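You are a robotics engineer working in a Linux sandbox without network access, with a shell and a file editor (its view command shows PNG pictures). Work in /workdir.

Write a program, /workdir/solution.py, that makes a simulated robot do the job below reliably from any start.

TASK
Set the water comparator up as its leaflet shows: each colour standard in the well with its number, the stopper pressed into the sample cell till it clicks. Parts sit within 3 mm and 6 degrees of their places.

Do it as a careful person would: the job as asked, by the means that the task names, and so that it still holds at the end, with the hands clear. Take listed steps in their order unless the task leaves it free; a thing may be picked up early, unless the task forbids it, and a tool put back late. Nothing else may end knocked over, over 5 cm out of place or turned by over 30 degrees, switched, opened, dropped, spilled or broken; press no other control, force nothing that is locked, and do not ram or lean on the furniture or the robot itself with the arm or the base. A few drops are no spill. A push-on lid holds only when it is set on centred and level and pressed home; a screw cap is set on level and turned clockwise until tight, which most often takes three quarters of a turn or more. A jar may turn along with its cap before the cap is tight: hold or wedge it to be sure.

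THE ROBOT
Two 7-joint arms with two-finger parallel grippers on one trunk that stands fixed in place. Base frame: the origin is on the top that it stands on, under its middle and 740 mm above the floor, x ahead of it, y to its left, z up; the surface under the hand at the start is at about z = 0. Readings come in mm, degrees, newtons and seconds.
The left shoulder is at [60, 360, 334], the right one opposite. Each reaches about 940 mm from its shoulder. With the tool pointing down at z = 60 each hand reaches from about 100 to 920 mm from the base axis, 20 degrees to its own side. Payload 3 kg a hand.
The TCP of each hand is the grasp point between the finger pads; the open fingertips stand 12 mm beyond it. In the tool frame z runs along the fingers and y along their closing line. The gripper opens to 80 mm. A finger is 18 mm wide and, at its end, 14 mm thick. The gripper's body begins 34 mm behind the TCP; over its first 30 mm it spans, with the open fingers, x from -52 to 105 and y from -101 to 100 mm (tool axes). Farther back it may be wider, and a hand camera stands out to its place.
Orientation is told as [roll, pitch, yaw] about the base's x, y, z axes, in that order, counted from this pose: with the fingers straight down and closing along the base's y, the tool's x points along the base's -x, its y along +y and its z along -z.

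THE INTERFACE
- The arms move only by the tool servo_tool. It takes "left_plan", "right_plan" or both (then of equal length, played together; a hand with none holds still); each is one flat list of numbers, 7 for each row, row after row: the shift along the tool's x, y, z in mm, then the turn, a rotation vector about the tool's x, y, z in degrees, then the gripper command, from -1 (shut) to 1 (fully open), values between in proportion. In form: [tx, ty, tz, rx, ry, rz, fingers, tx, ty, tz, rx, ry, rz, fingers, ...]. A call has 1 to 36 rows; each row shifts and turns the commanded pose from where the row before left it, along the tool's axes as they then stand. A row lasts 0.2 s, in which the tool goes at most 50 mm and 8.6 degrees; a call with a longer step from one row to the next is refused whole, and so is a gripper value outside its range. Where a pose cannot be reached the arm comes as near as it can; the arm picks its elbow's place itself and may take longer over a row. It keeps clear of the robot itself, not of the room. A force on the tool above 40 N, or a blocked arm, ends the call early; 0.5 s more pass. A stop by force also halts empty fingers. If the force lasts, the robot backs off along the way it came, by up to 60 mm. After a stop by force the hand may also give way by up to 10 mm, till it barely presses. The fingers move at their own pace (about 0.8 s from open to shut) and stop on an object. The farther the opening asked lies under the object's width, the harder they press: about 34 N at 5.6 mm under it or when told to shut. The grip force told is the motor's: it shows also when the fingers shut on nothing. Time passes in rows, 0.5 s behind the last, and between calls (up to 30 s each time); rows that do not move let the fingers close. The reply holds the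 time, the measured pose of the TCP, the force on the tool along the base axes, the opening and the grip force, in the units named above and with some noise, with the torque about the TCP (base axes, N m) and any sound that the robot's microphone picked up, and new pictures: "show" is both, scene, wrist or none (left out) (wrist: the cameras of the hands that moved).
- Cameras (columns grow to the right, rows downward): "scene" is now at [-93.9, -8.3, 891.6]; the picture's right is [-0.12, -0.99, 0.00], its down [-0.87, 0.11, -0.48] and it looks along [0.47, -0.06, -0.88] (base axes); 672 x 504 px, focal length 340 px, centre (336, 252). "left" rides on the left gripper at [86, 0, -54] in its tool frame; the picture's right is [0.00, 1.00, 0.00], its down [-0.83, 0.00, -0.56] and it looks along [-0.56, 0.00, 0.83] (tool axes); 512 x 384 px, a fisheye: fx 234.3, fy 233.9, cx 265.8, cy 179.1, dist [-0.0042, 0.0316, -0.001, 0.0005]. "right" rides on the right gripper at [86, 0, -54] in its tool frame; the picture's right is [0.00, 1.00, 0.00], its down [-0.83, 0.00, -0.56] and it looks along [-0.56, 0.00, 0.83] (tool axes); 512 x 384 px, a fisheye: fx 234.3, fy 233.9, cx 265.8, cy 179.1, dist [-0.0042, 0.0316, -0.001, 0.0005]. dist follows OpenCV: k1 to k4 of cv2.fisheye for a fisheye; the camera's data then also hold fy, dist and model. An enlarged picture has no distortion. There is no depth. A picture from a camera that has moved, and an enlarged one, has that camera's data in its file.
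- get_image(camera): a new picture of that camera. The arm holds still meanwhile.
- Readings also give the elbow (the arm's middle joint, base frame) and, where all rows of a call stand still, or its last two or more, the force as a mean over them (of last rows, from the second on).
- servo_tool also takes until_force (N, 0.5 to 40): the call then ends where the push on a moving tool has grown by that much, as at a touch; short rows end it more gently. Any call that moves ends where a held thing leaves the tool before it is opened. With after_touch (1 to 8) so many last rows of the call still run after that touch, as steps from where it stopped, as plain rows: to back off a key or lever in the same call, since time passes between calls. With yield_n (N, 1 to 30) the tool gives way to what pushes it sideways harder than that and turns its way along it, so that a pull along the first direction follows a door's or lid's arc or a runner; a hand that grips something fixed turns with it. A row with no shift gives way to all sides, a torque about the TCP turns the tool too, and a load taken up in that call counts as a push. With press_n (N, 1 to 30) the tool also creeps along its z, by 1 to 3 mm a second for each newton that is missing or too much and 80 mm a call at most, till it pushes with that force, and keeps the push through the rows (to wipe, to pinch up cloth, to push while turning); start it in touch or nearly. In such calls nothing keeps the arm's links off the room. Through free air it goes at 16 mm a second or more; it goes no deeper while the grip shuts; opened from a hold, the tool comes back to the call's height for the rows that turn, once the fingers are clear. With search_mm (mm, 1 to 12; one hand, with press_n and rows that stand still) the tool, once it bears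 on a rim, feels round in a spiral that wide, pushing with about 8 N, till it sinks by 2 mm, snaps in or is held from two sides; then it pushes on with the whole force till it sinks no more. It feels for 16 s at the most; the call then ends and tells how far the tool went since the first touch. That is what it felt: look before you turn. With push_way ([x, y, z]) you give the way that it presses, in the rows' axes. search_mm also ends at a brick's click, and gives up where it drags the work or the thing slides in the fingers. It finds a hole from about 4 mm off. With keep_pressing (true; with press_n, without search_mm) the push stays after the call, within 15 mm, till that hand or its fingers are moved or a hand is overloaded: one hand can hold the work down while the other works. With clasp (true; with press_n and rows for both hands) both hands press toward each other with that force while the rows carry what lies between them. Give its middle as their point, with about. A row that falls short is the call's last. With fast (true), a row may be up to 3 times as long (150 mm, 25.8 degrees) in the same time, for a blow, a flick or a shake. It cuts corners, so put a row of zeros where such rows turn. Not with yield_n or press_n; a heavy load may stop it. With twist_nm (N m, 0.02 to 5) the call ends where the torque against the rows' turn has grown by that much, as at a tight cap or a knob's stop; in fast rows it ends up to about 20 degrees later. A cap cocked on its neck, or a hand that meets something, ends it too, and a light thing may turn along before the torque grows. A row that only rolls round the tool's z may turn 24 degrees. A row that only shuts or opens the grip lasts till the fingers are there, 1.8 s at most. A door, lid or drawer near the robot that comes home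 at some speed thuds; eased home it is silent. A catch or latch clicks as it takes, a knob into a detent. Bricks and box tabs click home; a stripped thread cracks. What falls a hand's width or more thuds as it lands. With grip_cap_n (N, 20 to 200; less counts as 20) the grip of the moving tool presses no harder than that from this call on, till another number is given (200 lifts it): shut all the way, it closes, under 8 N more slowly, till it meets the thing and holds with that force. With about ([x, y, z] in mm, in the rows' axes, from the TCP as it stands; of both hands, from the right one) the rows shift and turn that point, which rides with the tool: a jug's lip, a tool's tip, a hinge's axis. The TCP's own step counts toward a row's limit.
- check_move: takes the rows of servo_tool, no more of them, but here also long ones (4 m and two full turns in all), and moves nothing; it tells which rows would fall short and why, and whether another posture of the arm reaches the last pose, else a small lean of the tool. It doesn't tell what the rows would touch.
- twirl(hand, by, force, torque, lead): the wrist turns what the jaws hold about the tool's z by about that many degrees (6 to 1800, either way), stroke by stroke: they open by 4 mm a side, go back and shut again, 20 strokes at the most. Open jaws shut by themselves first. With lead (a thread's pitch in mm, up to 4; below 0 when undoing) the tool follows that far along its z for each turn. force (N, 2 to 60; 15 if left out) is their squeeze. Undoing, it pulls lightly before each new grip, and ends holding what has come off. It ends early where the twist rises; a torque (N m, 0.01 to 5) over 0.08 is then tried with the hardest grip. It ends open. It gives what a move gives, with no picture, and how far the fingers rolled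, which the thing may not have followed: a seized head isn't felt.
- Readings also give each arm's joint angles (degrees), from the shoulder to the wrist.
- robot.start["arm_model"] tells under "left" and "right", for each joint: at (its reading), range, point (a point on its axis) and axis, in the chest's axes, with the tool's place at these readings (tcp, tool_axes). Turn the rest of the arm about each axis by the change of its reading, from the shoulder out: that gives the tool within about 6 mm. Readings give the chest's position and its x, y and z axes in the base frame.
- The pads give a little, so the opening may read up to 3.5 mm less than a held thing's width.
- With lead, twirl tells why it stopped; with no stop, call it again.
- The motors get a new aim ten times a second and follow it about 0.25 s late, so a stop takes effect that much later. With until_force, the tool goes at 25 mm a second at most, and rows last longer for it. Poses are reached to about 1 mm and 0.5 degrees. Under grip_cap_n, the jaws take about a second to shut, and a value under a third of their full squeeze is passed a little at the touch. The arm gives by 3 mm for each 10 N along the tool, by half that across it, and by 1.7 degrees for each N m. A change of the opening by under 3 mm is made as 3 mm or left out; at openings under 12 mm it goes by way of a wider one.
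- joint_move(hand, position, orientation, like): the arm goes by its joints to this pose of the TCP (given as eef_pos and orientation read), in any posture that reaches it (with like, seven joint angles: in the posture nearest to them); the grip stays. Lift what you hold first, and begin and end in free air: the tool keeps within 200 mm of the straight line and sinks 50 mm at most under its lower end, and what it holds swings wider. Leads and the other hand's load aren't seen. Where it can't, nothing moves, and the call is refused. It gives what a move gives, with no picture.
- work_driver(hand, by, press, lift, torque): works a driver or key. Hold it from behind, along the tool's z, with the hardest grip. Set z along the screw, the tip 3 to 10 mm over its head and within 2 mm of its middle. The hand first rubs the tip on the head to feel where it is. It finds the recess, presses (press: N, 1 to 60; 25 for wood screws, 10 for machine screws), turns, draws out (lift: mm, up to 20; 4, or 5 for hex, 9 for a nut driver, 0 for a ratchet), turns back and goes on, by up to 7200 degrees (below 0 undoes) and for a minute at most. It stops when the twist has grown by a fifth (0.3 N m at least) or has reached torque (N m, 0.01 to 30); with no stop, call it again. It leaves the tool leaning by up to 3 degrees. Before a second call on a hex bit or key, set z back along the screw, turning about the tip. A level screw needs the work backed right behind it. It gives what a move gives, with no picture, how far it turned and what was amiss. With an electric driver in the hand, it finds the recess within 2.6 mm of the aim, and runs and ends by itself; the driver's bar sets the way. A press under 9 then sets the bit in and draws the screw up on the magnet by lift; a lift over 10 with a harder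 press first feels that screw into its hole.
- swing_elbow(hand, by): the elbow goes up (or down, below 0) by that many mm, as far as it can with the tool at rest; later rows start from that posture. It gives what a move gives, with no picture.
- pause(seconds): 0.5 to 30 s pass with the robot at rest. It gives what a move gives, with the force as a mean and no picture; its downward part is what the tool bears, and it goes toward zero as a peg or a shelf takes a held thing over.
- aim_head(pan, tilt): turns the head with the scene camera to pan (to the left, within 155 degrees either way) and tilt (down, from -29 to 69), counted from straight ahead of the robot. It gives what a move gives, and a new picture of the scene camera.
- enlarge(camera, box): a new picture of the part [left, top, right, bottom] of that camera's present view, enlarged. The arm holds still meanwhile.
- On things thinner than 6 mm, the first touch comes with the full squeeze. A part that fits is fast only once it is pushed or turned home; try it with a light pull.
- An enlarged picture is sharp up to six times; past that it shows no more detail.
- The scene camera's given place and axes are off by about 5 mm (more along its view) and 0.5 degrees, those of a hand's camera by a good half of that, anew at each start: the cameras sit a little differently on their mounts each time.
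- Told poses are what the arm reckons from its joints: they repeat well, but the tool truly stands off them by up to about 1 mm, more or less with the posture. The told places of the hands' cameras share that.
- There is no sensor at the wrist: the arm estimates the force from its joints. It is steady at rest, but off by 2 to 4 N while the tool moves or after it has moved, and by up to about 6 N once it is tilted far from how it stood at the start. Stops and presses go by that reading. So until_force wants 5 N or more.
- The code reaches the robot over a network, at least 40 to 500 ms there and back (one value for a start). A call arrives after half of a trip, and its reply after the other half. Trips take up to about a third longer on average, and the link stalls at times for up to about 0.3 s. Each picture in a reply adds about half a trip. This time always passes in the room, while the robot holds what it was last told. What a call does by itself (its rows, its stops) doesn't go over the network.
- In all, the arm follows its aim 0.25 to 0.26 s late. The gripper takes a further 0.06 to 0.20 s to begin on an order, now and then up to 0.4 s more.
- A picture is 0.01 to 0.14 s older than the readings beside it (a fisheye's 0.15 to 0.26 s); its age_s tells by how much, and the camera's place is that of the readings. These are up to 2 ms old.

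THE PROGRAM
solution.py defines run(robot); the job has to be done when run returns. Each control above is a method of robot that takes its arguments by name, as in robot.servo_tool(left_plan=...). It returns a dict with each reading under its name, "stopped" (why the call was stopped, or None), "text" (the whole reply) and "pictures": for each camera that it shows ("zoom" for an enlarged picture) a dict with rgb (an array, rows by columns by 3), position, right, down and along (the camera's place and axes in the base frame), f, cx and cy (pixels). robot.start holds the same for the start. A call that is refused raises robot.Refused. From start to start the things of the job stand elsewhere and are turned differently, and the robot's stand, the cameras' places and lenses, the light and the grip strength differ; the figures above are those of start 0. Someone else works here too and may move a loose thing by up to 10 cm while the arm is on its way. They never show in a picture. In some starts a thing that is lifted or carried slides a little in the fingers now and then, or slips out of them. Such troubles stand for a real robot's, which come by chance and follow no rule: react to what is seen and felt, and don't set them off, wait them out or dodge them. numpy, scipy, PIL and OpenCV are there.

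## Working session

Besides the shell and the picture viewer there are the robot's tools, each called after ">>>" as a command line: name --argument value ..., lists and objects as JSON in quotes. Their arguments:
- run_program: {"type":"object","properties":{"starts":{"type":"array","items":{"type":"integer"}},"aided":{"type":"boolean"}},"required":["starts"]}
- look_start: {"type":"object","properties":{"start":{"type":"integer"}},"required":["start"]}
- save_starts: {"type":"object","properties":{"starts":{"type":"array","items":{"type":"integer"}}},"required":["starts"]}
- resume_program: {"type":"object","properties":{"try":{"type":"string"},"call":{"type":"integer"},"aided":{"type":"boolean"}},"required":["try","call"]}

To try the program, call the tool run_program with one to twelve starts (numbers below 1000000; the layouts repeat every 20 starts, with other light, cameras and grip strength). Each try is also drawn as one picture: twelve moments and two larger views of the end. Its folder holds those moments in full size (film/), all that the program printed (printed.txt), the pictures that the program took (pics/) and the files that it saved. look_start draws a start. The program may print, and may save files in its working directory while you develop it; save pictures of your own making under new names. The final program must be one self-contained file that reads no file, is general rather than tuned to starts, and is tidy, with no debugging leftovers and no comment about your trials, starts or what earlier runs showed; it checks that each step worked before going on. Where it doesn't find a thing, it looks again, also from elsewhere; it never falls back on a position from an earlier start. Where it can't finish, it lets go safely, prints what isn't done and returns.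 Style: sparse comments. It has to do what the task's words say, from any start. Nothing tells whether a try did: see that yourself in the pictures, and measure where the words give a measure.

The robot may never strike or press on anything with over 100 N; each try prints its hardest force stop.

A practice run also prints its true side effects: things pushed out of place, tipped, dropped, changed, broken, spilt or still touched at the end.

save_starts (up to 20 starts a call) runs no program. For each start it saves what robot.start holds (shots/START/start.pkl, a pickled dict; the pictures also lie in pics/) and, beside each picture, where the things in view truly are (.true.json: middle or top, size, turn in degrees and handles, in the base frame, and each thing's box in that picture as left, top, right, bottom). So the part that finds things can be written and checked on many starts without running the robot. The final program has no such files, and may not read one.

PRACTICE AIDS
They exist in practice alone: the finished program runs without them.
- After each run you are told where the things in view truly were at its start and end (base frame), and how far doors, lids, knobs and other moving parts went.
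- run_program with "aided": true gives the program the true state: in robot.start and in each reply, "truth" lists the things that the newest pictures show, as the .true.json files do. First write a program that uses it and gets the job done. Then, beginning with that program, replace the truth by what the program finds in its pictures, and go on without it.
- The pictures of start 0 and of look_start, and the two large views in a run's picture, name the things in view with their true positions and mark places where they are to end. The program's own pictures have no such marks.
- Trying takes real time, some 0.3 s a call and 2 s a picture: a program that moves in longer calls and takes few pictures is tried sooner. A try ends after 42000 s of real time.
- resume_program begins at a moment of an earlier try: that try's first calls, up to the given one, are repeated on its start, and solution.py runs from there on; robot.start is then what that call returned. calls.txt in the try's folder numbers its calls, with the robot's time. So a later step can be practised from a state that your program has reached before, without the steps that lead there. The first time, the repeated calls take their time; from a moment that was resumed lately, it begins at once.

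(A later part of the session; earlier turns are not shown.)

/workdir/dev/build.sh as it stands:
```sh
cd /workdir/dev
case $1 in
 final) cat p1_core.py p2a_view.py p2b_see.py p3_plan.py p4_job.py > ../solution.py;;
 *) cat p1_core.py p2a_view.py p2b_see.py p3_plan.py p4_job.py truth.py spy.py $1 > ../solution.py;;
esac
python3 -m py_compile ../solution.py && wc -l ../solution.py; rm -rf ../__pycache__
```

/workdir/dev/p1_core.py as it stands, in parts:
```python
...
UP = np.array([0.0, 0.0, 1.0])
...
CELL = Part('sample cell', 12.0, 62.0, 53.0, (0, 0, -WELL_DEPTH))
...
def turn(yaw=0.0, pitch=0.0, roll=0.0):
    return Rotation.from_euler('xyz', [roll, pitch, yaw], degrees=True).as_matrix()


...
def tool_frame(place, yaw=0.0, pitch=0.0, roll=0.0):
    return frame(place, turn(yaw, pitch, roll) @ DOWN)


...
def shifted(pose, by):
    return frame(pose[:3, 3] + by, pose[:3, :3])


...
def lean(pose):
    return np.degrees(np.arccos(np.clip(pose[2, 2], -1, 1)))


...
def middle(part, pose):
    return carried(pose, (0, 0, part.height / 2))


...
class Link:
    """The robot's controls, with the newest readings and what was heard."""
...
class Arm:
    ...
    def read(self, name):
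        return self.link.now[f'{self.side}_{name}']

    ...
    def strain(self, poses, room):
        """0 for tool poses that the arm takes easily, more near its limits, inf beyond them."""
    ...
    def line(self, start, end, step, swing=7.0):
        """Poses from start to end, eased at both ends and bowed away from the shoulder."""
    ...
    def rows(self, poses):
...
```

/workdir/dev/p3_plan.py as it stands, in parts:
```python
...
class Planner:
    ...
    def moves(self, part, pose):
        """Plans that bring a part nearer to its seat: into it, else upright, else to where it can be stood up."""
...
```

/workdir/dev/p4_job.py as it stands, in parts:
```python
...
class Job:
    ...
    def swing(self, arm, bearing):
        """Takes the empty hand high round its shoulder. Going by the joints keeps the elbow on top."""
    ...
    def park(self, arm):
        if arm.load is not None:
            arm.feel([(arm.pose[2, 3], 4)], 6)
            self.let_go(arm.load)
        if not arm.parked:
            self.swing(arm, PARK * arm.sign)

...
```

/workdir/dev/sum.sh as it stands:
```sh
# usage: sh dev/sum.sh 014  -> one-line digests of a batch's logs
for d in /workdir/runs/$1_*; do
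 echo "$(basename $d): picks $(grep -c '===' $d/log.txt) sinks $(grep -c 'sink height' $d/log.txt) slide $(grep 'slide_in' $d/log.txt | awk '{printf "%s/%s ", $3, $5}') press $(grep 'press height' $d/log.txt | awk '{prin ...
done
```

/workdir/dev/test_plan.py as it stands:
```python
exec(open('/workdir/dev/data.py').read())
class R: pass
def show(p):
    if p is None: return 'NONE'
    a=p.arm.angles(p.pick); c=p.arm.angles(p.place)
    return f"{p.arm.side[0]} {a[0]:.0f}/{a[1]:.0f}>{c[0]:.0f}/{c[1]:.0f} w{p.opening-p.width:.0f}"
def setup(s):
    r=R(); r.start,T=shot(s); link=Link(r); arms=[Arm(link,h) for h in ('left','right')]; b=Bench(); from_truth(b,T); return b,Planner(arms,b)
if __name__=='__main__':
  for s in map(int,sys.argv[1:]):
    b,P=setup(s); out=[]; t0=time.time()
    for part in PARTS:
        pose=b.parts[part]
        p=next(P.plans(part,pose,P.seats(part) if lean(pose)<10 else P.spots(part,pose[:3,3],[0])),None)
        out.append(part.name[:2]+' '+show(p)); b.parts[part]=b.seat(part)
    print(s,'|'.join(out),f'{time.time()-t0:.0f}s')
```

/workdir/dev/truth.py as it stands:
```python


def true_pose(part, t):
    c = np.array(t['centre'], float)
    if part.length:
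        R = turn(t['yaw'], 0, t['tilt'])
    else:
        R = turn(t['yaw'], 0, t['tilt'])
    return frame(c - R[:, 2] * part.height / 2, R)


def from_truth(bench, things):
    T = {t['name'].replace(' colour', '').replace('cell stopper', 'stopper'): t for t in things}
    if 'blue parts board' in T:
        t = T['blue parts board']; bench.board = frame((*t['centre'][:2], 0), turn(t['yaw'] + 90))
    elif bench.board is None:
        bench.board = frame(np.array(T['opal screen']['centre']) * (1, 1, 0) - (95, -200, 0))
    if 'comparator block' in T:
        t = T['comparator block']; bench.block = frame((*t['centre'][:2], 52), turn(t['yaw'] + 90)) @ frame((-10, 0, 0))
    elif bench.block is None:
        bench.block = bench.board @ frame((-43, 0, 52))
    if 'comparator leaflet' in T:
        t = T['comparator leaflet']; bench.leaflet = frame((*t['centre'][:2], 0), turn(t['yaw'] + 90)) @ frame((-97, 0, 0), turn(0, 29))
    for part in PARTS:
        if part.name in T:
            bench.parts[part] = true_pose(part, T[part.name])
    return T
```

>>> run_program --starts '[22,24,25,29,32,34,35,37,38,33]' --aided true

```text
start 22: the program ran to its end; ended at 406 s after 174 calls; force stops 0; side effects: none; picture: runs/016_start22/film.png
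truly, at the start (base frame, mm): orange colour standard middle [367.0, 247.0, 49.0], turned -90.0 degrees; yellow colour standard middle [292.0, 295.0, 49.0], turned -90.0 degrees; green colour standard middle [367.0, 199.0, 49.0], turned -90.0 degrees; teal colour standard middle [292.0, 199.0, 49.0], turned -90.0 degrees; blue colour standard middle [367.0, 295.0, 49.0], turned -90.0 degrees; purple colour standard middle [292.0, 247.0, 49.0], turned -90.0 degrees; sample cell middle [238.0, -127.0, 43.0], turned 50.0 degrees; opal screen middle [442.0, -200.0, 47.0], turned -90.0 degrees; cell stopper middle [395.0, -254.0, 22.0], turned 110.0 degrees; comparator leaflet middle [606.0, 11.0, 133.0], turned -92.0 degrees; comparator block middle [314.0, 0.0, 32.0], turned -90.0 degrees; blue parts board middle [347.0, 0.0, 18.0], turned -90.0 degrees; blue work t-shirt middle [355.0, 568.0, 44.0], its own corners (two of the hem, then the upper outer ends) [[449.0, 577.0, 5.0], [344.0, 548.0, 2.0], [435.0, 697.0, 12.0], [424.0, 508.0, 1.0]], the middle of its top edge [244.0, 600.0, 5.0], 12% lying open
truly, at the end (base frame, mm): orange colour standard middle [303.0, 116.0, 61.0], turned -89.0 degrees; yellow colour standard middle [303.0, 79.0, 61.0], turned -89.0 degrees; green colour standard middle [304.0, 42.0, 61.0], turned -90.0 degrees; teal colour standard middle [304.0, -42.0, 61.0], turned -90.0 degrees; blue colour standard middle [304.0, -79.0, 61.0], turned -90.0 degrees; purple colour standard middle [304.0, -116.0, 61.0], turned -90.0 degrees; sample cell middle [303.0, 0.0, 55.0], turned 48.0 degrees; opal screen middle [344.0, 0.0, 59.0], turned -90.0 degrees; cell stopper middle [303.0, 0.0, 88.0], turned -94.0 degrees
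the comparator is set up

start 24: the program ran to its end; ended at 470 s after 191 calls; force stops 0; side effects: none; picture: runs/016_start24/film.png
truly, at the start (base frame, mm): orange colour standard middle [367.0, 197.0, 49.0], turned -90.0 degrees; yellow colour standard middle [292.0, 245.0, 49.0], turned -90.0 degrees; green colour standard middle [367.0, 149.0, 49.0], turned -90.0 degrees; teal colour standard middle [292.0, 149.0, 49.0], turned -90.0 degrees; blue colour standard middle [367.0, 245.0, 49.0], turned -90.0 degrees; purple colour standard middle [292.0, 197.0, 49.0], turned -90.0 degrees; sample cell middle [285.0, -274.0, 43.0], turned 89.0 degrees; opal screen middle [442.0, -250.0, 47.0], turned -90.0 degrees; cell stopper middle [397.0, -353.0, 22.0], turned 46.0 degrees; comparator leaflet middle [619.0, -32.0, 133.0], turned -92.0 degrees; comparator block middle [314.0, -50.0, 32.0], turned -90.0 degrees; blue parts board middle [347.0, -50.0, 18.0], turned -90.0 degrees; blue work t-shirt middle [355.0, 517.0, 44.0], its own corners (two of the hem, then the upper outer ends) [[450.0, 527.0, 5.0], [345.0, 498.0, 2.0], [435.0, 647.0, 12.0], [425.0, 458.0, 1.0]], the middle of its top edge [244.0, 550.0, 5.0], 12% lying open
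truly, at the end (base frame, mm): orange colour standard middle [304.0, 66.0, 61.0], turned -90.0 degrees; yellow colour standard middle [304.0, 29.0, 61.0], turned -90.0 degrees; green colour standard middle [304.0, -8.0, 61.0], turned -73.0 degrees; teal colour standard middle [304.0, -92.0, 61.0], turned -90.0 degrees; blue colour standard middle [304.0, -129.0, 61.0], turned -91.0 degrees; purple colour standard middle [304.0, -166.0, 61.0], turned -90.0 degrees; sample cell middle [304.0, -50.0, 55.0], turned 89.0 degrees; opal screen middle [345.0, -51.0, 59.0], turned -90.0 degrees; cell stopper middle [304.0, -50.0, 88.0], turned -119.0 degrees
the comparator is set up

start 25: the program ran to its end; ended at 355 s after 162 calls; force stops 0; side effects: none; picture: runs/016_start25/film.png
truly, at the start (base frame, mm): orange colour standard middle [367.0, 297.0, 49.0], turned -90.0 degrees; yellow colour standard middle [292.0, 345.0, 49.0], turned -90.0 degrees; green colour standard middle [367.0, 249.0, 49.0], turned -90.0 degrees; teal colour standard middle [292.0, 249.0, 49.0], turned -90.0 degrees; blue colour standard middle [367.0, 345.0, 49.0], turned -90.0 degrees; purple colour standard middle [292.0, 297.0, 49.0], turned -90.0 degrees; sample cell middle [270.0, -145.0, 43.0], turned -80.0 degrees; opal screen middle [442.0, -150.0, 47.0], turned -90.0 degrees; cell stopper middle [345.0, -214.0, 22.0], turned -172.0 degrees; comparator leaflet middle [600.0, -16.0, 133.0], turned -90.0 degrees; blue work t-shirt middle [355.0, 617.0, 44.0], its own corners (two of the hem, then the upper outer ends) [[450.0, 627.0, 5.0], [345.0, 598.0, 2.0], [435.0, 747.0, 12.0], [425.0, 558.0, 1.0]], the middle of its top edge [244.0, 650.0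, 5.0], 12% lying open; comparator block middle [314.0, 50.0, 32.0], turned -90.0 degrees
truly, at the end (base frame, mm): orange colour standard middle [304.0, 166.0, 61.0], turned -90.0 degrees; yellow colour standard middle [304.0, 129.0, 61.0], turned -90.0 degrees; green colour standard middle [304.0, 92.0, 61.0], turned -89.0 degrees; teal colour standard middle [304.0, 8.0, 61.0], turned -89.0 degrees; blue colour standard middle [304.0, -29.0, 61.0], turned -104.0 degrees; purple colour standard middle [304.0, -66.0, 61.0], turned -90.0 degrees; sample cell middle [304.0, 50.0, 55.0], turned -79.0 degrees; opal screen middle [345.0, 51.0, 59.0], turned -90.0 degrees; cell stopper middle [304.0, 50.0, 88.0], turned -171.0 degrees
the comparator is set up

start 29: the program ran to its end; ended at 346 s after 171 calls; force stops 0; side effects: none; picture: runs/016_start29/film.png
truly, at the start (base frame, mm): orange colour standard middle [367.0, 247.0, 49.0], turned -90.0 degrees; yellow colour standard middle [292.0, 295.0, 49.0], turned -90.0 degrees; green colour standard middle [367.0, 199.0, 49.0], turned -90.0 degrees; teal colour standard middle [292.0, 199.0, 49.0], turned -90.0 degrees; blue colour standard middle [367.0, 295.0, 49.0], turned -90.0 degrees; purple colour standard middle [292.0, 247.0, 49.0], turned -90.0 degrees; sample cell middle [282.0, -349.0, 43.0], turned -40.0 degrees; opal screen middle [442.0, -200.0, 47.0], turned -90.0 degrees; cell stopper middle [373.0, -325.0, 22.0], turned 137.0 degrees; comparator leaflet middle [598.0, -70.0, 133.0], turned -92.0 degrees; comparator block middle [314.0, 0.0, 32.0], turned -90.0 degrees; blue work t-shirt middle [355.0, 567.0, 44.0], its own corners (two of the hem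, then the upper outer ends) [[450.0, 577.0, 5.0], [345.0, 548.0, 2.0], [435.0, 697.0, 12.0], [425.0, 508.0, 1.0]], the middle of its top edge [244.0, 600.0, 5.0], 12% lying open; blue parts board middle [347.0, 0.0, 18.0], turned -90.0 degrees
truly, at the end (base frame, mm): orange colour standard middle [304.0, 116.0, 61.0], turned -90.0 degrees; yellow colour standard middle [304.0, 79.0, 61.0], turned -90.0 degrees; green colour standard middle [304.0, 42.0, 61.0], turned -90.0 degrees; teal colour standard middle [304.0, -42.0, 61.0], turned -90.0 degrees; blue colour standard middle [304.0, -79.0, 61.0], turned -90.0 degrees; purple colour standard middle [304.0, -116.0, 61.0], turned -90.0 degrees; sample cell middle [304.0, 0.0, 55.0], turned -26.0 degrees; opal screen middle [345.0, -1.0, 59.0], turned -90.0 degrees; cell stopper middle [304.0, 0.0, 88.0], turned 137.0 degrees
the comparator is set up

start 32: the program ran to its end; ended at 353 s after 174 calls; force stops 0; side effects: none; picture: runs/016_start32/film.png
truly, at the start (base frame, mm): orange colour standard middle [367.0, 247.0, 49.0], turned -90.0 degrees; yellow colour standard middle [292.0, 295.0, 49.0], turned -90.0 degrees; green colour standard middle [367.0, 199.0, 49.0], turned -90.0 degrees; teal colour standard middle [292.0, 199.0, 49.0], turned -90.0 degrees; blue colour standard middle [367.0, 295.0, 49.0], turned -90.0 degrees; purple colour standard middle [292.0, 247.0, 49.0], turned -90.0 degrees; sample cell middle [278.0, -189.0, 43.0], turned -80.0 degrees; opal screen middle [442.0, -200.0, 47.0], turned -90.0 degrees; cell stopper middle [386.0, -349.0, 22.0], turned 45.0 degrees; comparator leaflet middle [614.0, -8.0, 133.0], turned -85.0 degrees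; comparator block middle [314.0, 0.0, 32.0], turned -90.0 degrees; blue parts board middle [347.0, 0.0, 18.0], turned -90.0 degrees
truly, at the end (base frame, mm): orange colour standard middle [304.0, 116.0, 61.0], turned -90.0 degrees; yellow colour standard middle [304.0, 79.0, 61.0], turned -90.0 degrees; green colour standard middle [304.0, 42.0, 61.0], turned -90.0 degrees; teal colour standard middle [304.0, -42.0, 61.0], turned -90.0 degrees; blue colour standard middle [304.0, -79.0, 61.0], turned -91.0 degrees; purple colour standard middle [304.0, -116.0, 61.0], turned -90.0 degrees; sample cell middle [304.0, 0.0, 55.0], turned -79.0 degrees; opal screen middle [345.0, -1.0, 59.0], turned -90.0 degrees; cell stopper middle [304.0, 0.0, 88.0], turned 45.0 degrees
the comparator is set up

start 34: the program ran to its end; ended at 352 s after 161 calls; force stops 0; side effects: none; picture: runs/016_start34/film.png
truly, at the start (base frame, mm): orange colour standard middle [367.0, 297.0, 49.0], turned -90.0 degrees; yellow colour standard middle [292.0, 345.0, 49.0], turned -90.0 degrees; green colour standard middle [367.0, 249.0, 49.0], turned -90.0 degrees; teal colour standard middle [292.0, 249.0, 49.0], turned -90.0 degrees; blue colour standard middle [367.0, 345.0, 49.0], turned -90.0 degrees; purple colour standard middle [292.0, 297.0, 49.0], turned -90.0 degrees; sample cell middle [225.0, -160.0, 43.0], turned 48.0 degrees; opal screen middle [442.0, -150.0, 47.0], turned -90.0 degrees; cell stopper middle [380.0, -269.0, 22.0], turned 49.0 degrees; comparator leaflet middle [629.0, 51.0, 133.0], turned -89.0 degrees; blue work t-shirt middle [355.0, 617.0, 44.0], its own corners (two of the hem, then the upper outer ends)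 [[450.0, 627.0, 5.0], [345.0, 598.0, 2.0], [435.0, 747.0, 12.0], [425.0, 558.0, 1.0]], the middle of its top edge [244.0, 650.0, 5.0], 12% lying open
truly, at the end (base frame, mm): orange colour standard middle [304.0, 166.0, 61.0], turned -90.0 degrees; yellow colour standard middle [304.0, 129.0, 61.0], turned -90.0 degrees; green colour standard middle [304.0, 92.0, 61.0], turned -90.0 degrees; teal colour standard middle [304.0, 8.0, 61.0], turned -90.0 degrees; blue colour standard middle [304.0, -29.0, 61.0], turned -90.0 degrees; purple colour standard middle [304.0, -66.0, 61.0], turned -90.0 degrees; sample cell middle [304.0, 50.0, 55.0], turned 47.0 degrees; opal screen middle [345.0, 51.0, 59.0], turned -90.0 degrees; cell stopper middle [304.0, 50.0, 88.0], turned 50.0 degrees
the comparator is set up

start 35: the program ran to its end; ended at 349 s after 169 calls; force stops 0; side effects: none; picture: runs/016_start35/film.png
truly, at the start (base frame, mm): orange colour standard middle [367.0, 247.0, 49.0], turned -90.0 degrees; yellow colour standard middle [292.0, 295.0, 49.0], turned -90.0 degrees; green colour standard middle [367.0, 199.0, 49.0], turned -90.0 degrees; teal colour standard middle [292.0, 199.0, 49.0], turned -90.0 degrees; blue colour standard middle [367.0, 295.0, 49.0], turned -90.0 degrees; purple colour standard middle [292.0, 247.0, 49.0], turned -90.0 degrees; sample cell middle [223.0, -268.0, 43.0], turned 84.0 degrees; opal screen middle [442.0, -200.0, 47.0], turned -90.0 degrees; cell stopper middle [387.0, -308.0, 22.0], turned -22.0 degrees; comparator leaflet middle [632.0, -82.0, 133.0], turned -90.0 degrees; comparator block middle [314.0, 0.0, 32.0], turned -90.0 degrees; blue parts board middle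 [347.0, 0.0, 18.0], turned -90.0 degrees
truly, at the end (base frame, mm): orange colour standard middle [304.0, 117.0, 61.0], turned -89.0 degrees; yellow colour standard middle [304.0, 79.0, 61.0], turned -90.0 degrees; green colour standard middle [304.0, 42.0, 61.0], turned -90.0 degrees; teal colour standard middle [304.0, -41.0, 61.0], turned -90.0 degrees; blue colour standard middle [304.0, -79.0, 61.0], turned -90.0 degrees; purple colour standard middle [304.0, -116.0, 61.0], turned -90.0 degrees; sample cell middle [304.0, 0.0, 55.0], turned -142.0 degrees; opal screen middle [345.0, -1.0, 59.0], turned -90.0 degrees; cell stopper middle [304.0, 0.0, 88.0], turned -22.0 degrees
the comparator is set up

start 37: the program ran to its end; ended at 1680 s after 1187 calls; force stops 0; side effects: none; picture: runs/016_start37/film.png
truly, at the start (base frame, mm): orange colour standard middle [367.0, 197.0, 49.0], turned -90.0 degrees; yellow colour standard middle [292.0, 245.0, 49.0], turned -90.0 degrees; green colour standard middle [367.0, 149.0, 49.0], turned -90.0 degrees; teal colour standard middle [292.0, 149.0, 49.0], turned -90.0 degrees; blue colour standard middle [367.0, 245.0, 49.0], turned -90.0 degrees; purple colour standard middle [292.0, 197.0, 49.0], turned -90.0 degrees; sample cell middle [296.0, -393.0, 43.0], turned 147.0 degrees; opal screen middle [442.0, -250.0, 47.0], turned -90.0 degrees; cell stopper middle [407.0, -292.0, 22.0], turned -172.0 degrees; comparator leaflet middle [606.0, 4.0, 133.0], turned -94.0 degrees
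truly, at the end (base frame, mm): orange colour standard middle [304.0, 66.0, 61.0], turned -90.0 degrees; yellow colour standard middle [304.0, 29.0, 61.0], turned -89.0 degrees; green colour standard middle [304.0, -8.0, 61.0], turned -90.0 degrees; teal colour standard middle [304.0, -92.0, 61.0], turned -90.0 degrees; blue colour standard middle [304.0, -129.0, 61.0], turned -91.0 degrees; purple colour standard middle [304.0, -166.0, 61.0], turned -90.0 degrees; sample cell middle [296.0, -393.0, 43.0], turned 147.0 degrees; opal screen middle [345.0, -51.0, 59.0], turned -90.0 degrees; cell stopper middle [407.0, -292.0, 22.0], turned -173.0 degrees
neither hand can take the sample cell; looking again
neither hand can take the sample cell; looking again
neither hand can take the sample cell; looking again
neither hand can take the sample cell; looking again
neither hand can take the sample cell; looking again
neither hand can take the sample cell; looking again
neither hand can take the sample cell; looking again
not done: sample cell, stopper

start 38: the program ran to its end; ended at 374 s after 170 calls; force stops 0; side effects: none; picture: runs/016_start38/film.png
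truly, at the start (base frame, mm): orange colour standard middle [367.0, 247.0, 49.0], turned -90.0 degrees; yellow colour standard middle [292.0, 295.0, 49.0], turned -90.0 degrees; green colour standard middle [367.0, 199.0, 49.0], turned -90.0 degrees; teal colour standard middle [292.0, 199.0, 49.0], turned -90.0 degrees; blue colour standard middle [367.0, 295.0, 49.0], turned -90.0 degrees; purple colour standard middle [292.0, 247.0, 49.0], turned -90.0 degrees; sample cell middle [254.0, -291.0, 43.0], turned -172.0 degrees; opal screen middle [442.0, -200.0, 47.0], turned -90.0 degrees; cell stopper middle [393.0, -308.0, 22.0], turned 93.0 degrees; comparator leaflet middle [630.0, 28.0, 133.0], turned -90.0 degrees; blue work t-shirt middle [355.0, 567.0, 44.0], its own corners (two of the hem, then the upper outer ends) [[450.0, 577.0, 5.0], [345.0, 548.0, 2.0], [435.0, 697.0, 12.0], [425.0, 508.0, 1.0]], the middle of its top edge [244.0, 600.0, 5.0], 12% lying open; blue parts board middle [347.0, 0.0, 18.0], turned -90.0 degrees; comparator block middle [314.0, 0.0, 32.0], turned -90.0 degrees
truly, at the end (base frame, mm): orange colour standard middle [304.0, 116.0, 61.0], turned -91.0 degrees; yellow colour standard middle [304.0, 79.0, 61.0], turned -90.0 degrees; green colour standard middle [304.0, 42.0, 61.0], turned -90.0 degrees; teal colour standard middle [304.0, -42.0, 61.0], turned -90.0 degrees; blue colour standard middle [304.0, -79.0, 61.0], turned -90.0 degrees; purple colour standard middle [304.0, -116.0, 61.0], turned -90.0 degrees; sample cell middle [304.0, 0.0, 55.0], turned -52.0 degrees; opal screen middle [345.0, 0.0, 59.0], turned -90.0 degrees; cell stopper middle [304.0, 0.0, 88.0], turned 92.0 degrees
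the comparator is set up

start 33: the program ran to its end; ended at 758 s after 283 calls; force stops 0; side effects: none; picture: runs/016_start33/film.png
truly, at the start (base frame, mm): orange colour standard middle [367.0, 247.0, 49.0], turned -90.0 degrees; yellow colour standard middle [292.0, 295.0, 49.0], turned -90.0 degrees; green colour standard middle [367.0, 199.0, 49.0], turned -90.0 degrees; teal colour standard middle [292.0, 199.0, 49.0], turned -90.0 degrees; blue colour standard middle [367.0, 295.0, 49.0], turned -90.0 degrees; purple colour standard middle [292.0, 247.0, 49.0], turned -90.0 degrees; sample cell middle [173.0, -112.0, 12.0], turned 95.0 degrees; opal screen middle [442.0, -200.0, 47.0], turned -90.0 degrees; cell stopper middle [358.0, -326.0, 22.0], turned 91.0 degrees; comparator leaflet middle [622.0, 85.0, 133.0], turned -93.0 degrees; blue work t-shirt middle [355.0, 567.0, 44.0], its own corners (two of the hem, then the upper outer ends) [[450.0, 577.0, 5.0], [345.0, 548.0, 2.0], [435.0, 697.0, 12.0], [425.0, 508.0, 1.0]], the middle of its top edge [244.0, 600.0, 5.0], 12% lying open; blue parts board middle [347.0, 0.0, 18.0], turned -90.0 degrees; comparator block middle [314.0, 0.0, 32.0], turned -90.0 degrees
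truly, at the end (base frame, mm): orange colour standard middle [304.0, 116.0, 61.0], turned -90.0 degrees; yellow colour standard middle [304.0, 79.0, 61.0], turned -90.0 degrees; green colour standard middle [304.0, 42.0, 61.0], turned -90.0 degrees; teal colour standard middle [304.0, -42.0, 61.0], turned -90.0 degrees; blue colour standard middle [304.0, -79.0, 61.0], turned -90.0 degrees; purple colour standard middle [304.0, -116.0, 61.0], turned -90.0 degrees; sample cell middle [304.0, 0.0, 55.0], turned -136.0 degrees; opal screen middle [345.0, 0.0, 59.0], turned -90.0 degrees; cell stopper middle [304.0, 0.0, 88.0], turned 92.0 degrees
neither hand can take the sample cell; looking again
neither hand can take the sample cell; looking again
the comparator is set up
```

```bash
cd /workdir; sh dev/sum.sh 016; grep 'fall short' runs/016_start37/log.txt | head -45 | cut -c70-200 | uniq -c | head -20; grep -v '^      ' runs/016_start37/log.txt | head -8 | cut -c1-200
```

```text
016_start22: picks 9 sinks 7 slide True/1.1  press 0.2  short 0 search 0 limit 0 push 0 j3 0 |  1 the comparator is set up;
016_start24: picks 9 sinks 7 slide True/1.0  press -0.0  short 0 search 0 limit 0 push 0 j3 0 |  1 the comparator is set up;
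016_start25: picks 9 sinks 7 slide True/1.2  press -2.0  short 0 search 0 limit 0 push 0 j3 0 |  1 the comparator is set up;
016_start29: picks 9 sinks 7 slide True/0.1  press -1.6  short 0 search 0 limit 0 push 0 j3 0 |  1 the comparator is set up;
016_start32: picks 9 sinks 7 slide True/-0.2  press 0.2  short 0 search 0 limit 0 push 0 j3 0 |  1 the comparator is set up;
016_start33: picks 12 sinks 7 slide True/1.6  press 0.8  short 3 search 1 limit 0 push 0 j3 1 |  2 neither hand can take the sample cell; looking again; 1 the comparator is set up;
016_start34: picks 9 sinks 7 slide True/0.5  press -0.6  short 0 search 0 limit 0 push 0 j3 1 |  1 the comparator is set up;
016_start35: picks 9 sinks 7 slide True/1.2  press -0.7  short 0 search 0 limit 0 push 0 j3 0 |  1 the comparator is set up;
016_start37: picks 7 sinks 6 slide True/0.9  press  short 756 search 1 limit 0 push 0 j3 0 |  27 neither hand can take the sample cell; looking again; 1 not done: sample cell, stopper;
016_start38: picks 9 sinks 7 slide True/0.5  press -1.2  short 0 search 0 limit 0 push 0 j3 0 |  1 the comparator is set up;
      1 0] w 79.9 ['left hand would fall short: row 1, 2, 3 (row 1: the arm would meet the other arm; short by 24.0 mm and 0.0 deg']
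      2 0] w 79.9 ['left hand would fall short: row 1, 2, 3 (row 1: the arm would meet the other arm; short by 24.0 mm and 1.0 deg']
      1 0] w 79.9 ['left hand would fall short: row 1, 2, 3 (row 1: the arm would meet the other arm; short by 24.0 mm and 2.0 deg']
      1 0] w 79.9 ['left hand would fall short: row 1, 2, 3 (row 1: the arm would meet the other arm; short by 24.0 mm and 3.0 deg']
      1 0] w 79.9 ['left hand would fall short: row 3, 4, 5 (row 3: the arm would meet the other arm; short by 24.0 mm and 4.0 deg']
      2 0] w 79.9 ['left hand would fall short: row 3, 4, 5 (row 3: the arm would meet the other arm; short by 12.0 mm and 3.0 deg']
      1 0] w 79.9 ['left hand would fall short: row 1, 2, 3 (row 1: the arm would meet the other arm; short by 24.0 mm and 0.0 deg']
      1 0] w 79.9 ['left hand would fall short: row 6, 7, 8 (row 6: the arm would meet the other arm; short by 12.0 mm and 8.0 deg']
      1 0] w 79.9 ['left hand would fall short: row 1, 2, 3 (row 1: the arm would meet the other arm; short by 24.0 mm and 2.0 deg']
      1 0] w 79.9 ['left hand would fall short: row 5, 6, 7 (row 5: the arm would meet the other arm; short by 14.0 mm and 9.0 deg']
      1 0] w 79.9 ['left hand would fall short: row 3, 4, 5 (row 3: the arm would meet the other arm; short by 24.0 mm and 4.0 deg']
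      1 0] w 79.9 ['left hand would fall short: row 5, 6, 7 (row 5: the arm would meet the other arm; short by 14.0 mm and 8.0 deg']
      1 0] w 79.9 ['left hand would fall short: row 3, 4, 5 (row 3: the arm would meet the other arm; short by 12.0 mm and 3.0 deg']
      1 0] w 79.9 ['left hand would fall short: row 4, 5, 6 (row 4: the arm would meet the other arm; short by 18.0 mm and 8.0 deg']
      1 0] w 79.9 ['left hand would fall short: row 4, 5, 6 (row 4: the arm would meet the other arm; short by 18.0 mm and 6.0 deg']
      1 0] w 79.9 ['left hand would fall short: row 1, 2, 3, 4 (row 1: the arm would meet the other arm; short by 24.0 mm and 1.0 ']
      1 0] w 79.9 ['left hand would fall short: row 6, 7, 8, 9 (row 6: the arm would meet the other arm; short by 12.0 mm and 9.0 ']
      1 0] w 79.9 ['left hand would fall short: row 1, 2, 3, 4 (row 1: the arm would meet the other arm; short by 24.0 mm and 1.0 ']
      2 0] w 79.9 ['left hand would fall short: row 5, 6, 7, 8 (row 5: the arm would meet the other arm; short by 14.0 mm and 9.0 ']
      2 0] w 79.9 ['left hand would fall short: row 1, 2, 3, 4 (row 1: the arm would meet the other arm; short by 24.0 mm and 3.0 ']
  [7] overview board [339.2 -60.2] block [301.  -57.   47.6] -0.20 
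  [8] block [304.8 -49.7  51.4] -0.35 
  [8] best teal standard n12 [294.6 149.   49. ] lean 0 fit 0.80 err [ 2.6 -0.   0. ] ax 0 
  [8] best teal standard n9 [283.4 145.   73. ] lean 0 fit 0.52 err [-8.6 -4.  24. ] ax 0 
  [8] best stopper n1 [312.3 -49.8  86.9] lean 0 fit -0.18 err [-94.7 242.2  64.9] ax 0 
  [8] best sample cell n1 [295.6 -48.   54.4] lean 0 fit 0.39 err [ -0.4 345.   11.4] ax 0 
  [8] take_stock missing [] done 0 (8s)
neither hand can take the sample cell; looking again
```

```bash
cd /workdir; grep -v 'servo_tool' runs/016_start33/log.txt | head -50 | cut -c1-200
```

```text
  [7] overview board [353.5  -1.3] block [312.    0.5  49. ] -0.05 
  [8] block [303.4  -0.5  51.2] 0.14 
  [8] best teal standard n12 [290.8 198.4  49. ] lean 0 fit 0.87 err [-1.2 -0.6  0. ] ax 0 
  [8] best stopper n1 [308.9   3.6  86.7] lean 0 fit -0.21 err [-49.1 329.6  64.7] ax 0 
  [8] best sample cell n1 [294.7  -0.5  54.2] lean 0 fit 0.22 err [121.7 111.5  42.2] ax 90 
  [8] best sample cell n8 [ 289.  -119.8   64. ] lean 90 fit 0.59 err [116.   -7.8  52. ] ax 6 
  [8] take_stock missing ['sample cell'] done 0 (11s)
  [9] best sample cell n9 [ 483.4 -492.6   12. ] lean 90 fit 0.58 err [ 310.4 -380.6    0. ] ax 27 
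  [10] best sample cell n9 [287.8 199.5  67. ] lean 0 fit 0.58 err [114.8 311.5  55. ] ax 90 
  [11] best sample cell n1 [307.6   8.1  54.2] lean 0 fit 0.18 err [134.6 120.1  42.2] ax 90 
  [11] best sample cell n10 [327.9 -95.2  64. ] lean 90 fit 0.63 err [154.9  16.8  52. ] ax 8 
  [12] best sample cell n1 [308.1  -7.3  54.2] lean 0 fit 0.17 err [135.1 104.7  42.2] ax 90 
  [12] best sample cell n9 [288.5 223.3  48. ] lean 90 fit 0.78 err [115.5 335.3  36. ] ax 86 
neither hand can take the sample cell; looking again
  [16] overview board [346.2   1.3] block [303.5  -0.4  50.9] 0.15 
  [16] best teal standard n12 [290.7 198.5  49. ] lean 0 fit 0.85 err [-1.3 -0.5  0. ] ax 0 
  [16] best stopper n1 [310.3  -2.7  86.4] lean 0 fit -0.18 err [-47.7 323.3  64.4] ax 0 
  [16] best sample cell n1 [294.6  -0.2  53.9] lean 0 fit 0.18 err [121.6 111.8  41.9] ax 90 
  [16] best sample cell n8 [ 172.7 -113.5   12. ] lean 90 fit 0.69 err [-0.3 -1.5  0. ] ax 180 
  [16] take_stock missing ['sample cell'] done 0 (11s)
  [17] best sample cell n10 [ 487.8 -500.6   12. ] lean 90 fit 0.61 err [ 314.8 -388.6    0. ] ax 27 
  [18] best sample cell n10 [286.9 198.8  67. ] lean 0 fit 0.55 err [113.9 310.8  55. ] ax 90 
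  [19] best sample cell n1 [307.9   8.2  53.9] lean 0 fit 0.15 err [134.9 120.2  41.9] ax 90 
  [19] best sample cell n9 [328.2 -94.6  64. ] lean 90 fit 0.63 err [155.2  17.4  52. ] ax 6 
  [20] best sample cell n1 [307.4  -7.3  53.9] lean 0 fit 0.14 err [134.4 104.7  41.9] ax 90 
  [20] best sample cell n10 [366.3 223.8  48. ] lean 90 fit 0.76 err [193.3 335.8  36. ] ax 94 
neither hand can take the sample cell; looking again
  [24] overview board [346.1   1.5] block [303.5  -0.4  51. ] 0.15 
  [24] best teal standard n12 [290.8 198.8  49. ] lean 0 fit 0.83 err [-1.2 -0.2  0. ] ax 0 
  [24] best teal standard n9 [279.2 192.9  73. ] lean 0 fit 0.52 err [-12.8  -6.1  24. ] ax 0 
  [24] best stopper n1 [307.3   2.9  86.5] lean 0 fit 0.09 err [-50.7 328.9  64.5] ax 0 
  [24] best sample cell n1 [294.7  -0.7  54. ] lean 0 fit 0.23 err [121.7 111.3  42. ] ax 90 
  [24] best sample cell n8 [ 172.7 -113.3   12. ] lean 90 fit 0.68 err [-0.3 -1.3  0. ] ax 180 
  [24] take_stock missing ['sample cell'] done 0 (10s)
  [25] best sample cell n9 [187.1 -89.8  12. ] lean 90 fit 0.80 err [14.1 22.2  0. ] ax 95 
  [25] choose === sample cell left [-180.    0.] > [-180.    0.] slack 18.0 to [ 247.  -208.9   27. ] lean 90 #112 
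  [26] best sample cell n1 [181.  -89.5  12. ] lean 90 fit 0.47 err [ 8.  22.5  0. ] ax 95 
  [26] best sample cell n1 [304.5  -0.5  54. ] lean 0 fit 0.08 err [131.5 111.5  42. ] ax 90 
  [26] best sample cell n8 [ 171.2 -113.3   12. ] lean 90 fit 0.81 err [-1.8 -1.3  0. ] ax 180 
  [26] clear_for j [49.7, 20.9, 20.6, 142.1, -22.9, 19.2, -89.9] 
  [26] choose === sample cell left [-175.    0.] > [-90.   0.] slack 18.0 to [ 247.  -208.9   27. ] lean 90 #114 (3s)
  [27] best sample cell n1 [ 171.3 -113.    12. ] lean 90 fit 0.96 err [-1.7 -1.   0. ] ax 180 
  [27] best sample cell n8 [ 171.3 -113.    12. ] lean 90 fit 0.95 err [-1.7 -1.   0. ] ax 180 
  [28] best sample cell n1 [ 170.8 -112.8   12. ] lean 90 fit 1.06 err [-2.2 -0.8  0. ] ax 180 
  [29] best sample cell n1 [ 248.5 -207.5   24.1] lean 90 fit 1.03 err [-1.5 -0.5  0.1] ax 180 
  [29] best sample cell n9 [ 248.5 -207.5   24. ] lean 90 fit 1.02 err [-1.5 -0.5  0. ] ax 180 
      #125 check_move 385.8 left [247.5, -227.0, 69.7] F [0.8, 0.5, -0.9] w 31.4 ['left hand would fall short: row 10, 11, 12 (row 10: the arm would meet the other arm; short by 3.0 mm and 9.0 ']
      #126 check_move 385.8 left [247.5, -227.0, 69.7] F [0.8, 0.5, -0.9] w 31.4 ['left hand would fall short: row 10, 11, 12, 13 (row 10: the arm would meet the other arm; short by 13.0 mm and']
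      #127 check_move 385.8 left [247.5, -227.0, 69.7] F [0.8, 0.5, -0.9] w 31.4 ['left hand would fall short: row 10, 11, 12, 13, 14, 15 (row 10: the arm would meet the other arm; short by 12.']
  [29] choose === sample cell left [-270.  -20.] > [90. 70.] slack 12.0 to [436.2 -28.1  46. ] lean 0 #128 
```

```bash
cd /workdir; cat runs/015_start9/log.txt | cut -c1-150; grep -n 'choose ===' runs/016_start29/log.txt runs/014_start19/log.txt | grep 'cell\|stopper' | cut -c1-170; python3 - <<'E'
exec(open('/workdir/dev/test_plan.py').read().split("if __name__")[0])
b,P=setup(17); t0=time.time()
for p in islice(P.moves(CELL,b.parts[CELL]),28): print(show(p), middle(CELL,p.target), round(lean(p.target)), end=' | ')
E
```

```text
left park 60 phi -15 330*the arm is str 330*the arm is str 330*the arm is str 330*the arm is str pre*the arm is str pre*the arm is str
left park 60 phi 15 220 220 200*the arm would  190*the arm would  170*the arm would  170
left park 60 phi 45 180 190 180 200*the arm would  140*the arm would  130*the arm would 
left park 90 phi -15 330*the arm is str 330*the arm is str 330*the arm is str 330*the arm is str pre*the arm is str pre*the arm is str
left park 90 phi 15 200*the arm would  190 200*the arm would  180 170 120
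left park 90 phi 45 160*the arm would  160 160*the arm would  200*the arm would  140*the arm would  130*the arm would 
left park 120 phi -15 330*the arm is str 330*the arm is str 330*the arm is str 330*the arm is str pre*the arm is str pre*the arm is str
left park 120 phi 15 200*the arm would  160 200*the arm would  180*the arm would  170*the arm would  120
left park 120 phi 45 160*the arm would  140 160*the arm would  200*the arm would  140*the arm would  130*the arm would 
left park 35 phi -15 330*the arm is str 330*the arm is str 330*the arm is str 330*the arm is str pre*the arm is str pre*the arm is str
left park 35 phi 15 220 220 210 190*the arm would  180 160
left park 35 phi 45 180 190 180 200*the arm would  140 130*the arm would 
right park 60 phi -15 330*the arm is str 330*the arm is str 330*the arm is str 330*the arm is str pre*the arm is str pre*the arm is str
right park 60 phi 15 210*the arm would  220 200*the arm would  190*the arm would  170*the arm would  170
right park 60 phi 45 180 190 180 200*the arm would  140*the arm would  130*the arm would 
right park 90 phi -15 330*the arm is str 330*the arm is str 330*the arm is str 330*the arm is str pre*the arm is str pre*the arm is str
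right park 90 phi 15 200*the arm would  190 200*the arm would  180 180 120
right park 90 phi 45 160*the arm would  160 160*the arm would  200*the arm would  140*the arm would  130*the arm would 
right park 120 phi -15 330*the arm is str 330*the arm is str 330*the arm is str 330*the arm is str pre*the arm is str pre*the arm is str
right park 120 phi 15 210*the arm would  160 200*the arm would  180*the arm would  170*the arm would  120
right park 120 phi 45 160*the arm would  150 160*the arm would  200*the arm would  140*the arm would  130*the arm would 
right park 35 phi -15 330*the arm is str 330*the arm is str 330*the arm is str 330*the arm is str pre*the arm is str pre*the arm is str
right park 35 phi 15 220 220 210 190*the arm would  180 170
right park 35 phi 45 180 190 180 200*the arm would  150 130*the arm would 
[-59.3, -23.0, -0.7, 139.9, -0.2, 63.2, -0.1]
runs/016_start29/log.txt:6:  [8] choose === sample cell left [-30.   0.] > [-15.   0.] slack 18.0 to [304.1  -0.2  54.5] lean 0 #23 
runs/016_start29/log.txt:15:  [12] choose === stopper left [-0.  0.] > [-0.  0.] slack 18.0 to [303.9  -0.5  87.2] lean 0 #35 
runs/014_start19/log.txt:15:  [8] choose === sample cell left [-105.  -12.] > [-15. -12.] slack 18.0 to [303.8 -50.1  54.7] lean 0 #28 
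runs/014_start19/log.txt:26:  [12] choose === stopper left [-15. -12.] > [-15. -12.] slack 18.0 to [304.6 -49.8  87.5] lean 0 #41 
l -0/0>-0/0 w18 [304. -50.  55.] 0 | l -15/0>-15/0 w18 [304. -50.  55.] 0 | l 15/0>15/0 w18 [304. -50.  55.] 0 | l -30/0>-15/0 w18 [304. -50.  55.] 0 | l -45/0>-15/0 w18 [304. -50.  55.] 0 | l -60/0>-15/0 w18 [304. -50.  55.] 0 | l -75/0>-15/0 w18 [304. -50.  55.] 0 | l -90/0>-15/0 w18 [304. -50.  55.] 0 | l -30/0>-30/0 w18 [ 297. -360.   46.] 0 | l -60/0>-60/0 w18 [ 297. -360.   46.] 0 | l -0/0>0/0 w18 [ 297. -360.   46.] 0 | l -90/0>-90/0 w18 [ 297. -360.   46.] 0 | l -120/0>-120/0 w18 [ 297. -360.   46.] 0 | l -150/0>-150/0 w18 [ 297. -360.   46.] 0 | l -180/0>-180/0 w18 [ 297. -360.   46.] 0 | l -240/0>-240/0 w18 [ 297. -360.   46.] 0 | l -210/0>-210/0 w18 [ 297. -360.   46.] 0 | l -45/0>-30/0 w18 [ 297. -360.   46.] 0 | l -45/0>-60/0 w18 [ 297. -360.   46.] 0 | l -15/0>0/0 w18 [ 297. -360.   46.] 0 | l -75/0>-90/0 w18 [ 297. -360.   46.] 0 | l 15/0>0/0 w18 [ 297. -360.   46.] 0 | l -105/0>-90/0 w18 [ 297. -360.   46.] 0 | l -135/0>-150/0 w18 [ 297. -360.   46.] 0 | l -135/0>-120/0 w18 [ 297. -360.   46.] 0 | l -165/0>-150/0 w18 [ 297. -360.   46.] 0 | l -165/0>-180/0 w18 [ 297. -360.   46.] 0 | l -255/0>-240/0 w18 [ 297. -360.   46.] 0 | 
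```

View /workdir/runs/016_start37/film.png

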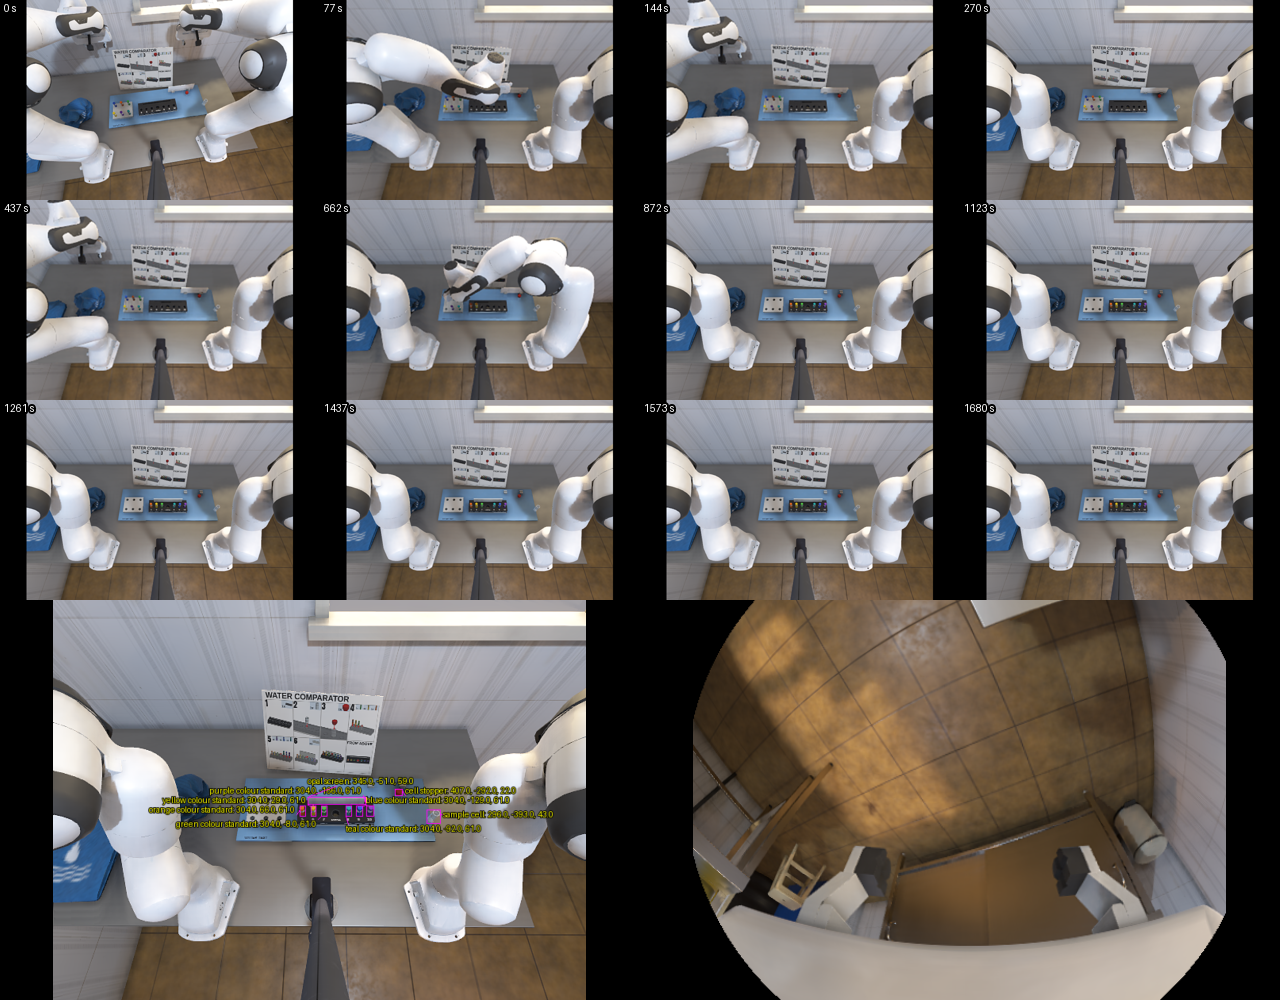

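```bash
cd /workdir; grep -H -B3 'left the tool' runs/*/log.txt | cut -c1-210 | grep -v '^--' | grep 'left the tool\|===' ; grep -c 'left the tool' runs/*/calls.txt | grep -v ':0'; tail -5 runs/016_start22/calls.txt | cut -c1-200
```

```text
runs/010_start10/log.txt:  carry 30.3 [253.7, -70.3, 121.3] F [0.1, -0.3, -0.4] w 0.0  ['stopped in row 5 (left hand): the held thing left the tool; the comman']
runs/010_start6/log.txt:  lift 83.2 [317.2, 146.7, 114.7] F [-2.1, 2.1, 0.1] w 0.0  ['stopped in row 6 (right hand): the held thing left the tool; the comma']
runs/013_start0/log.txt:      #119 servo_tool 301.8 right [292.8, 247.2, 115.0] F [-0.8, -0.5, -1.7] w 0.0 ['stopped in row 6 (right hand): the held thing left the tool; the commanded pose is now the measured o
runs/013_start13/log.txt:      #224 servo_tool 527.3 right [292.3, 246.9, 111.8] F [-1.7, 2.1, -1.3] w 0.0 ['stopped in row 6 (right hand): the held thing left the tool; the commanded pose is now the measured o
runs/014_start11/log.txt:      #28 servo_tool 47.7 left [245.7, -108.1, 119.4] F [-1.6, -0.8, -0.2] w 0.0 ['stopped in row 4 (left hand): the held thing left the tool; the commanded pose is now the measured one
runs/014_start6/log.txt:      #156 servo_tool 324.1 left [322.3, -174.5, 131.3] F [-1.0, -0.7, -0.2] w 0.0 ['stopped in row 9 (left hand): the held thing left the tool; the commanded pose is now the measured on
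runs/014_start7/log.txt:      #145 servo_tool 280.3 right [367.7, 344.8, 112.8] F [-0.3, -1.0, 0.4] w 0.0 ['stopped in row 6 (right hand): the held thing left the tool; the commanded pose is now the measured on
170 403.0 s joint_move
171 404.3 s aim_head
172 404.9 s enlarge
173 405.3 s enlarge
174 405.7 s enlarge
```

```bash
cd /workdir; cat > dev/x_keep.py <<'E'

import re
def _run(robot):
    job = Job(robot); L, R = job.arms
    Link.__call__ = _call
    for a in job.arms: job.park(a)
    parkb = {0: 90, 50: 115, -50: 140, 100: 160, -100: 75}[int(round([t for t in robot.start['truth'] if t['name'] == 'opal screen'][0]['centre'][1] + 200))]
    out = []; rng = np.random.default_rng(1)
    for arm, other in ((L, R), (R, L)):
        job.swing(arm, -50 * arm.sign); job.swing(other, parkb * other.sign)
        n = 0
        while n < (500 if arm is L else 150):
            r, phi = rng.uniform(140, 340), rng.uniform(-35, 70)
            p = other.shoulder * (1, 1, 0) + r * turn(phi * arm.sign)[:, 0] + rng.uniform(15, 170) * UP
            P = tool_frame(p, rng.uniform(-180, 180), rng.choice([0, 0, 12, -12, 25, -25, 35]))
            if not np.isfinite(arm.strain([P], [lambda q: q[:, 2]])[0]): continue
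            n += 1
            pre = arm.line(arm.pose, shifted(P, (0, 80 * arm.sign, 0)), 400, 60)[1:]
            t = job.link('check_move', **{arm.side + '_plan': arm.rows(pre + [P])})['text']
            out.append((arm.side, parkb, P, len(pre) + 1, [l for l in t.split('\n') if 'short' in l]))
        job.swing(other, 115 * other.sign); job.swing(arm, 115 * arm.sign)
    pickle.dump(out, open('keep.pkl', 'wb'))
E
sh dev/build.sh x_keep.py
```

```text
1678 ../solution.py
```

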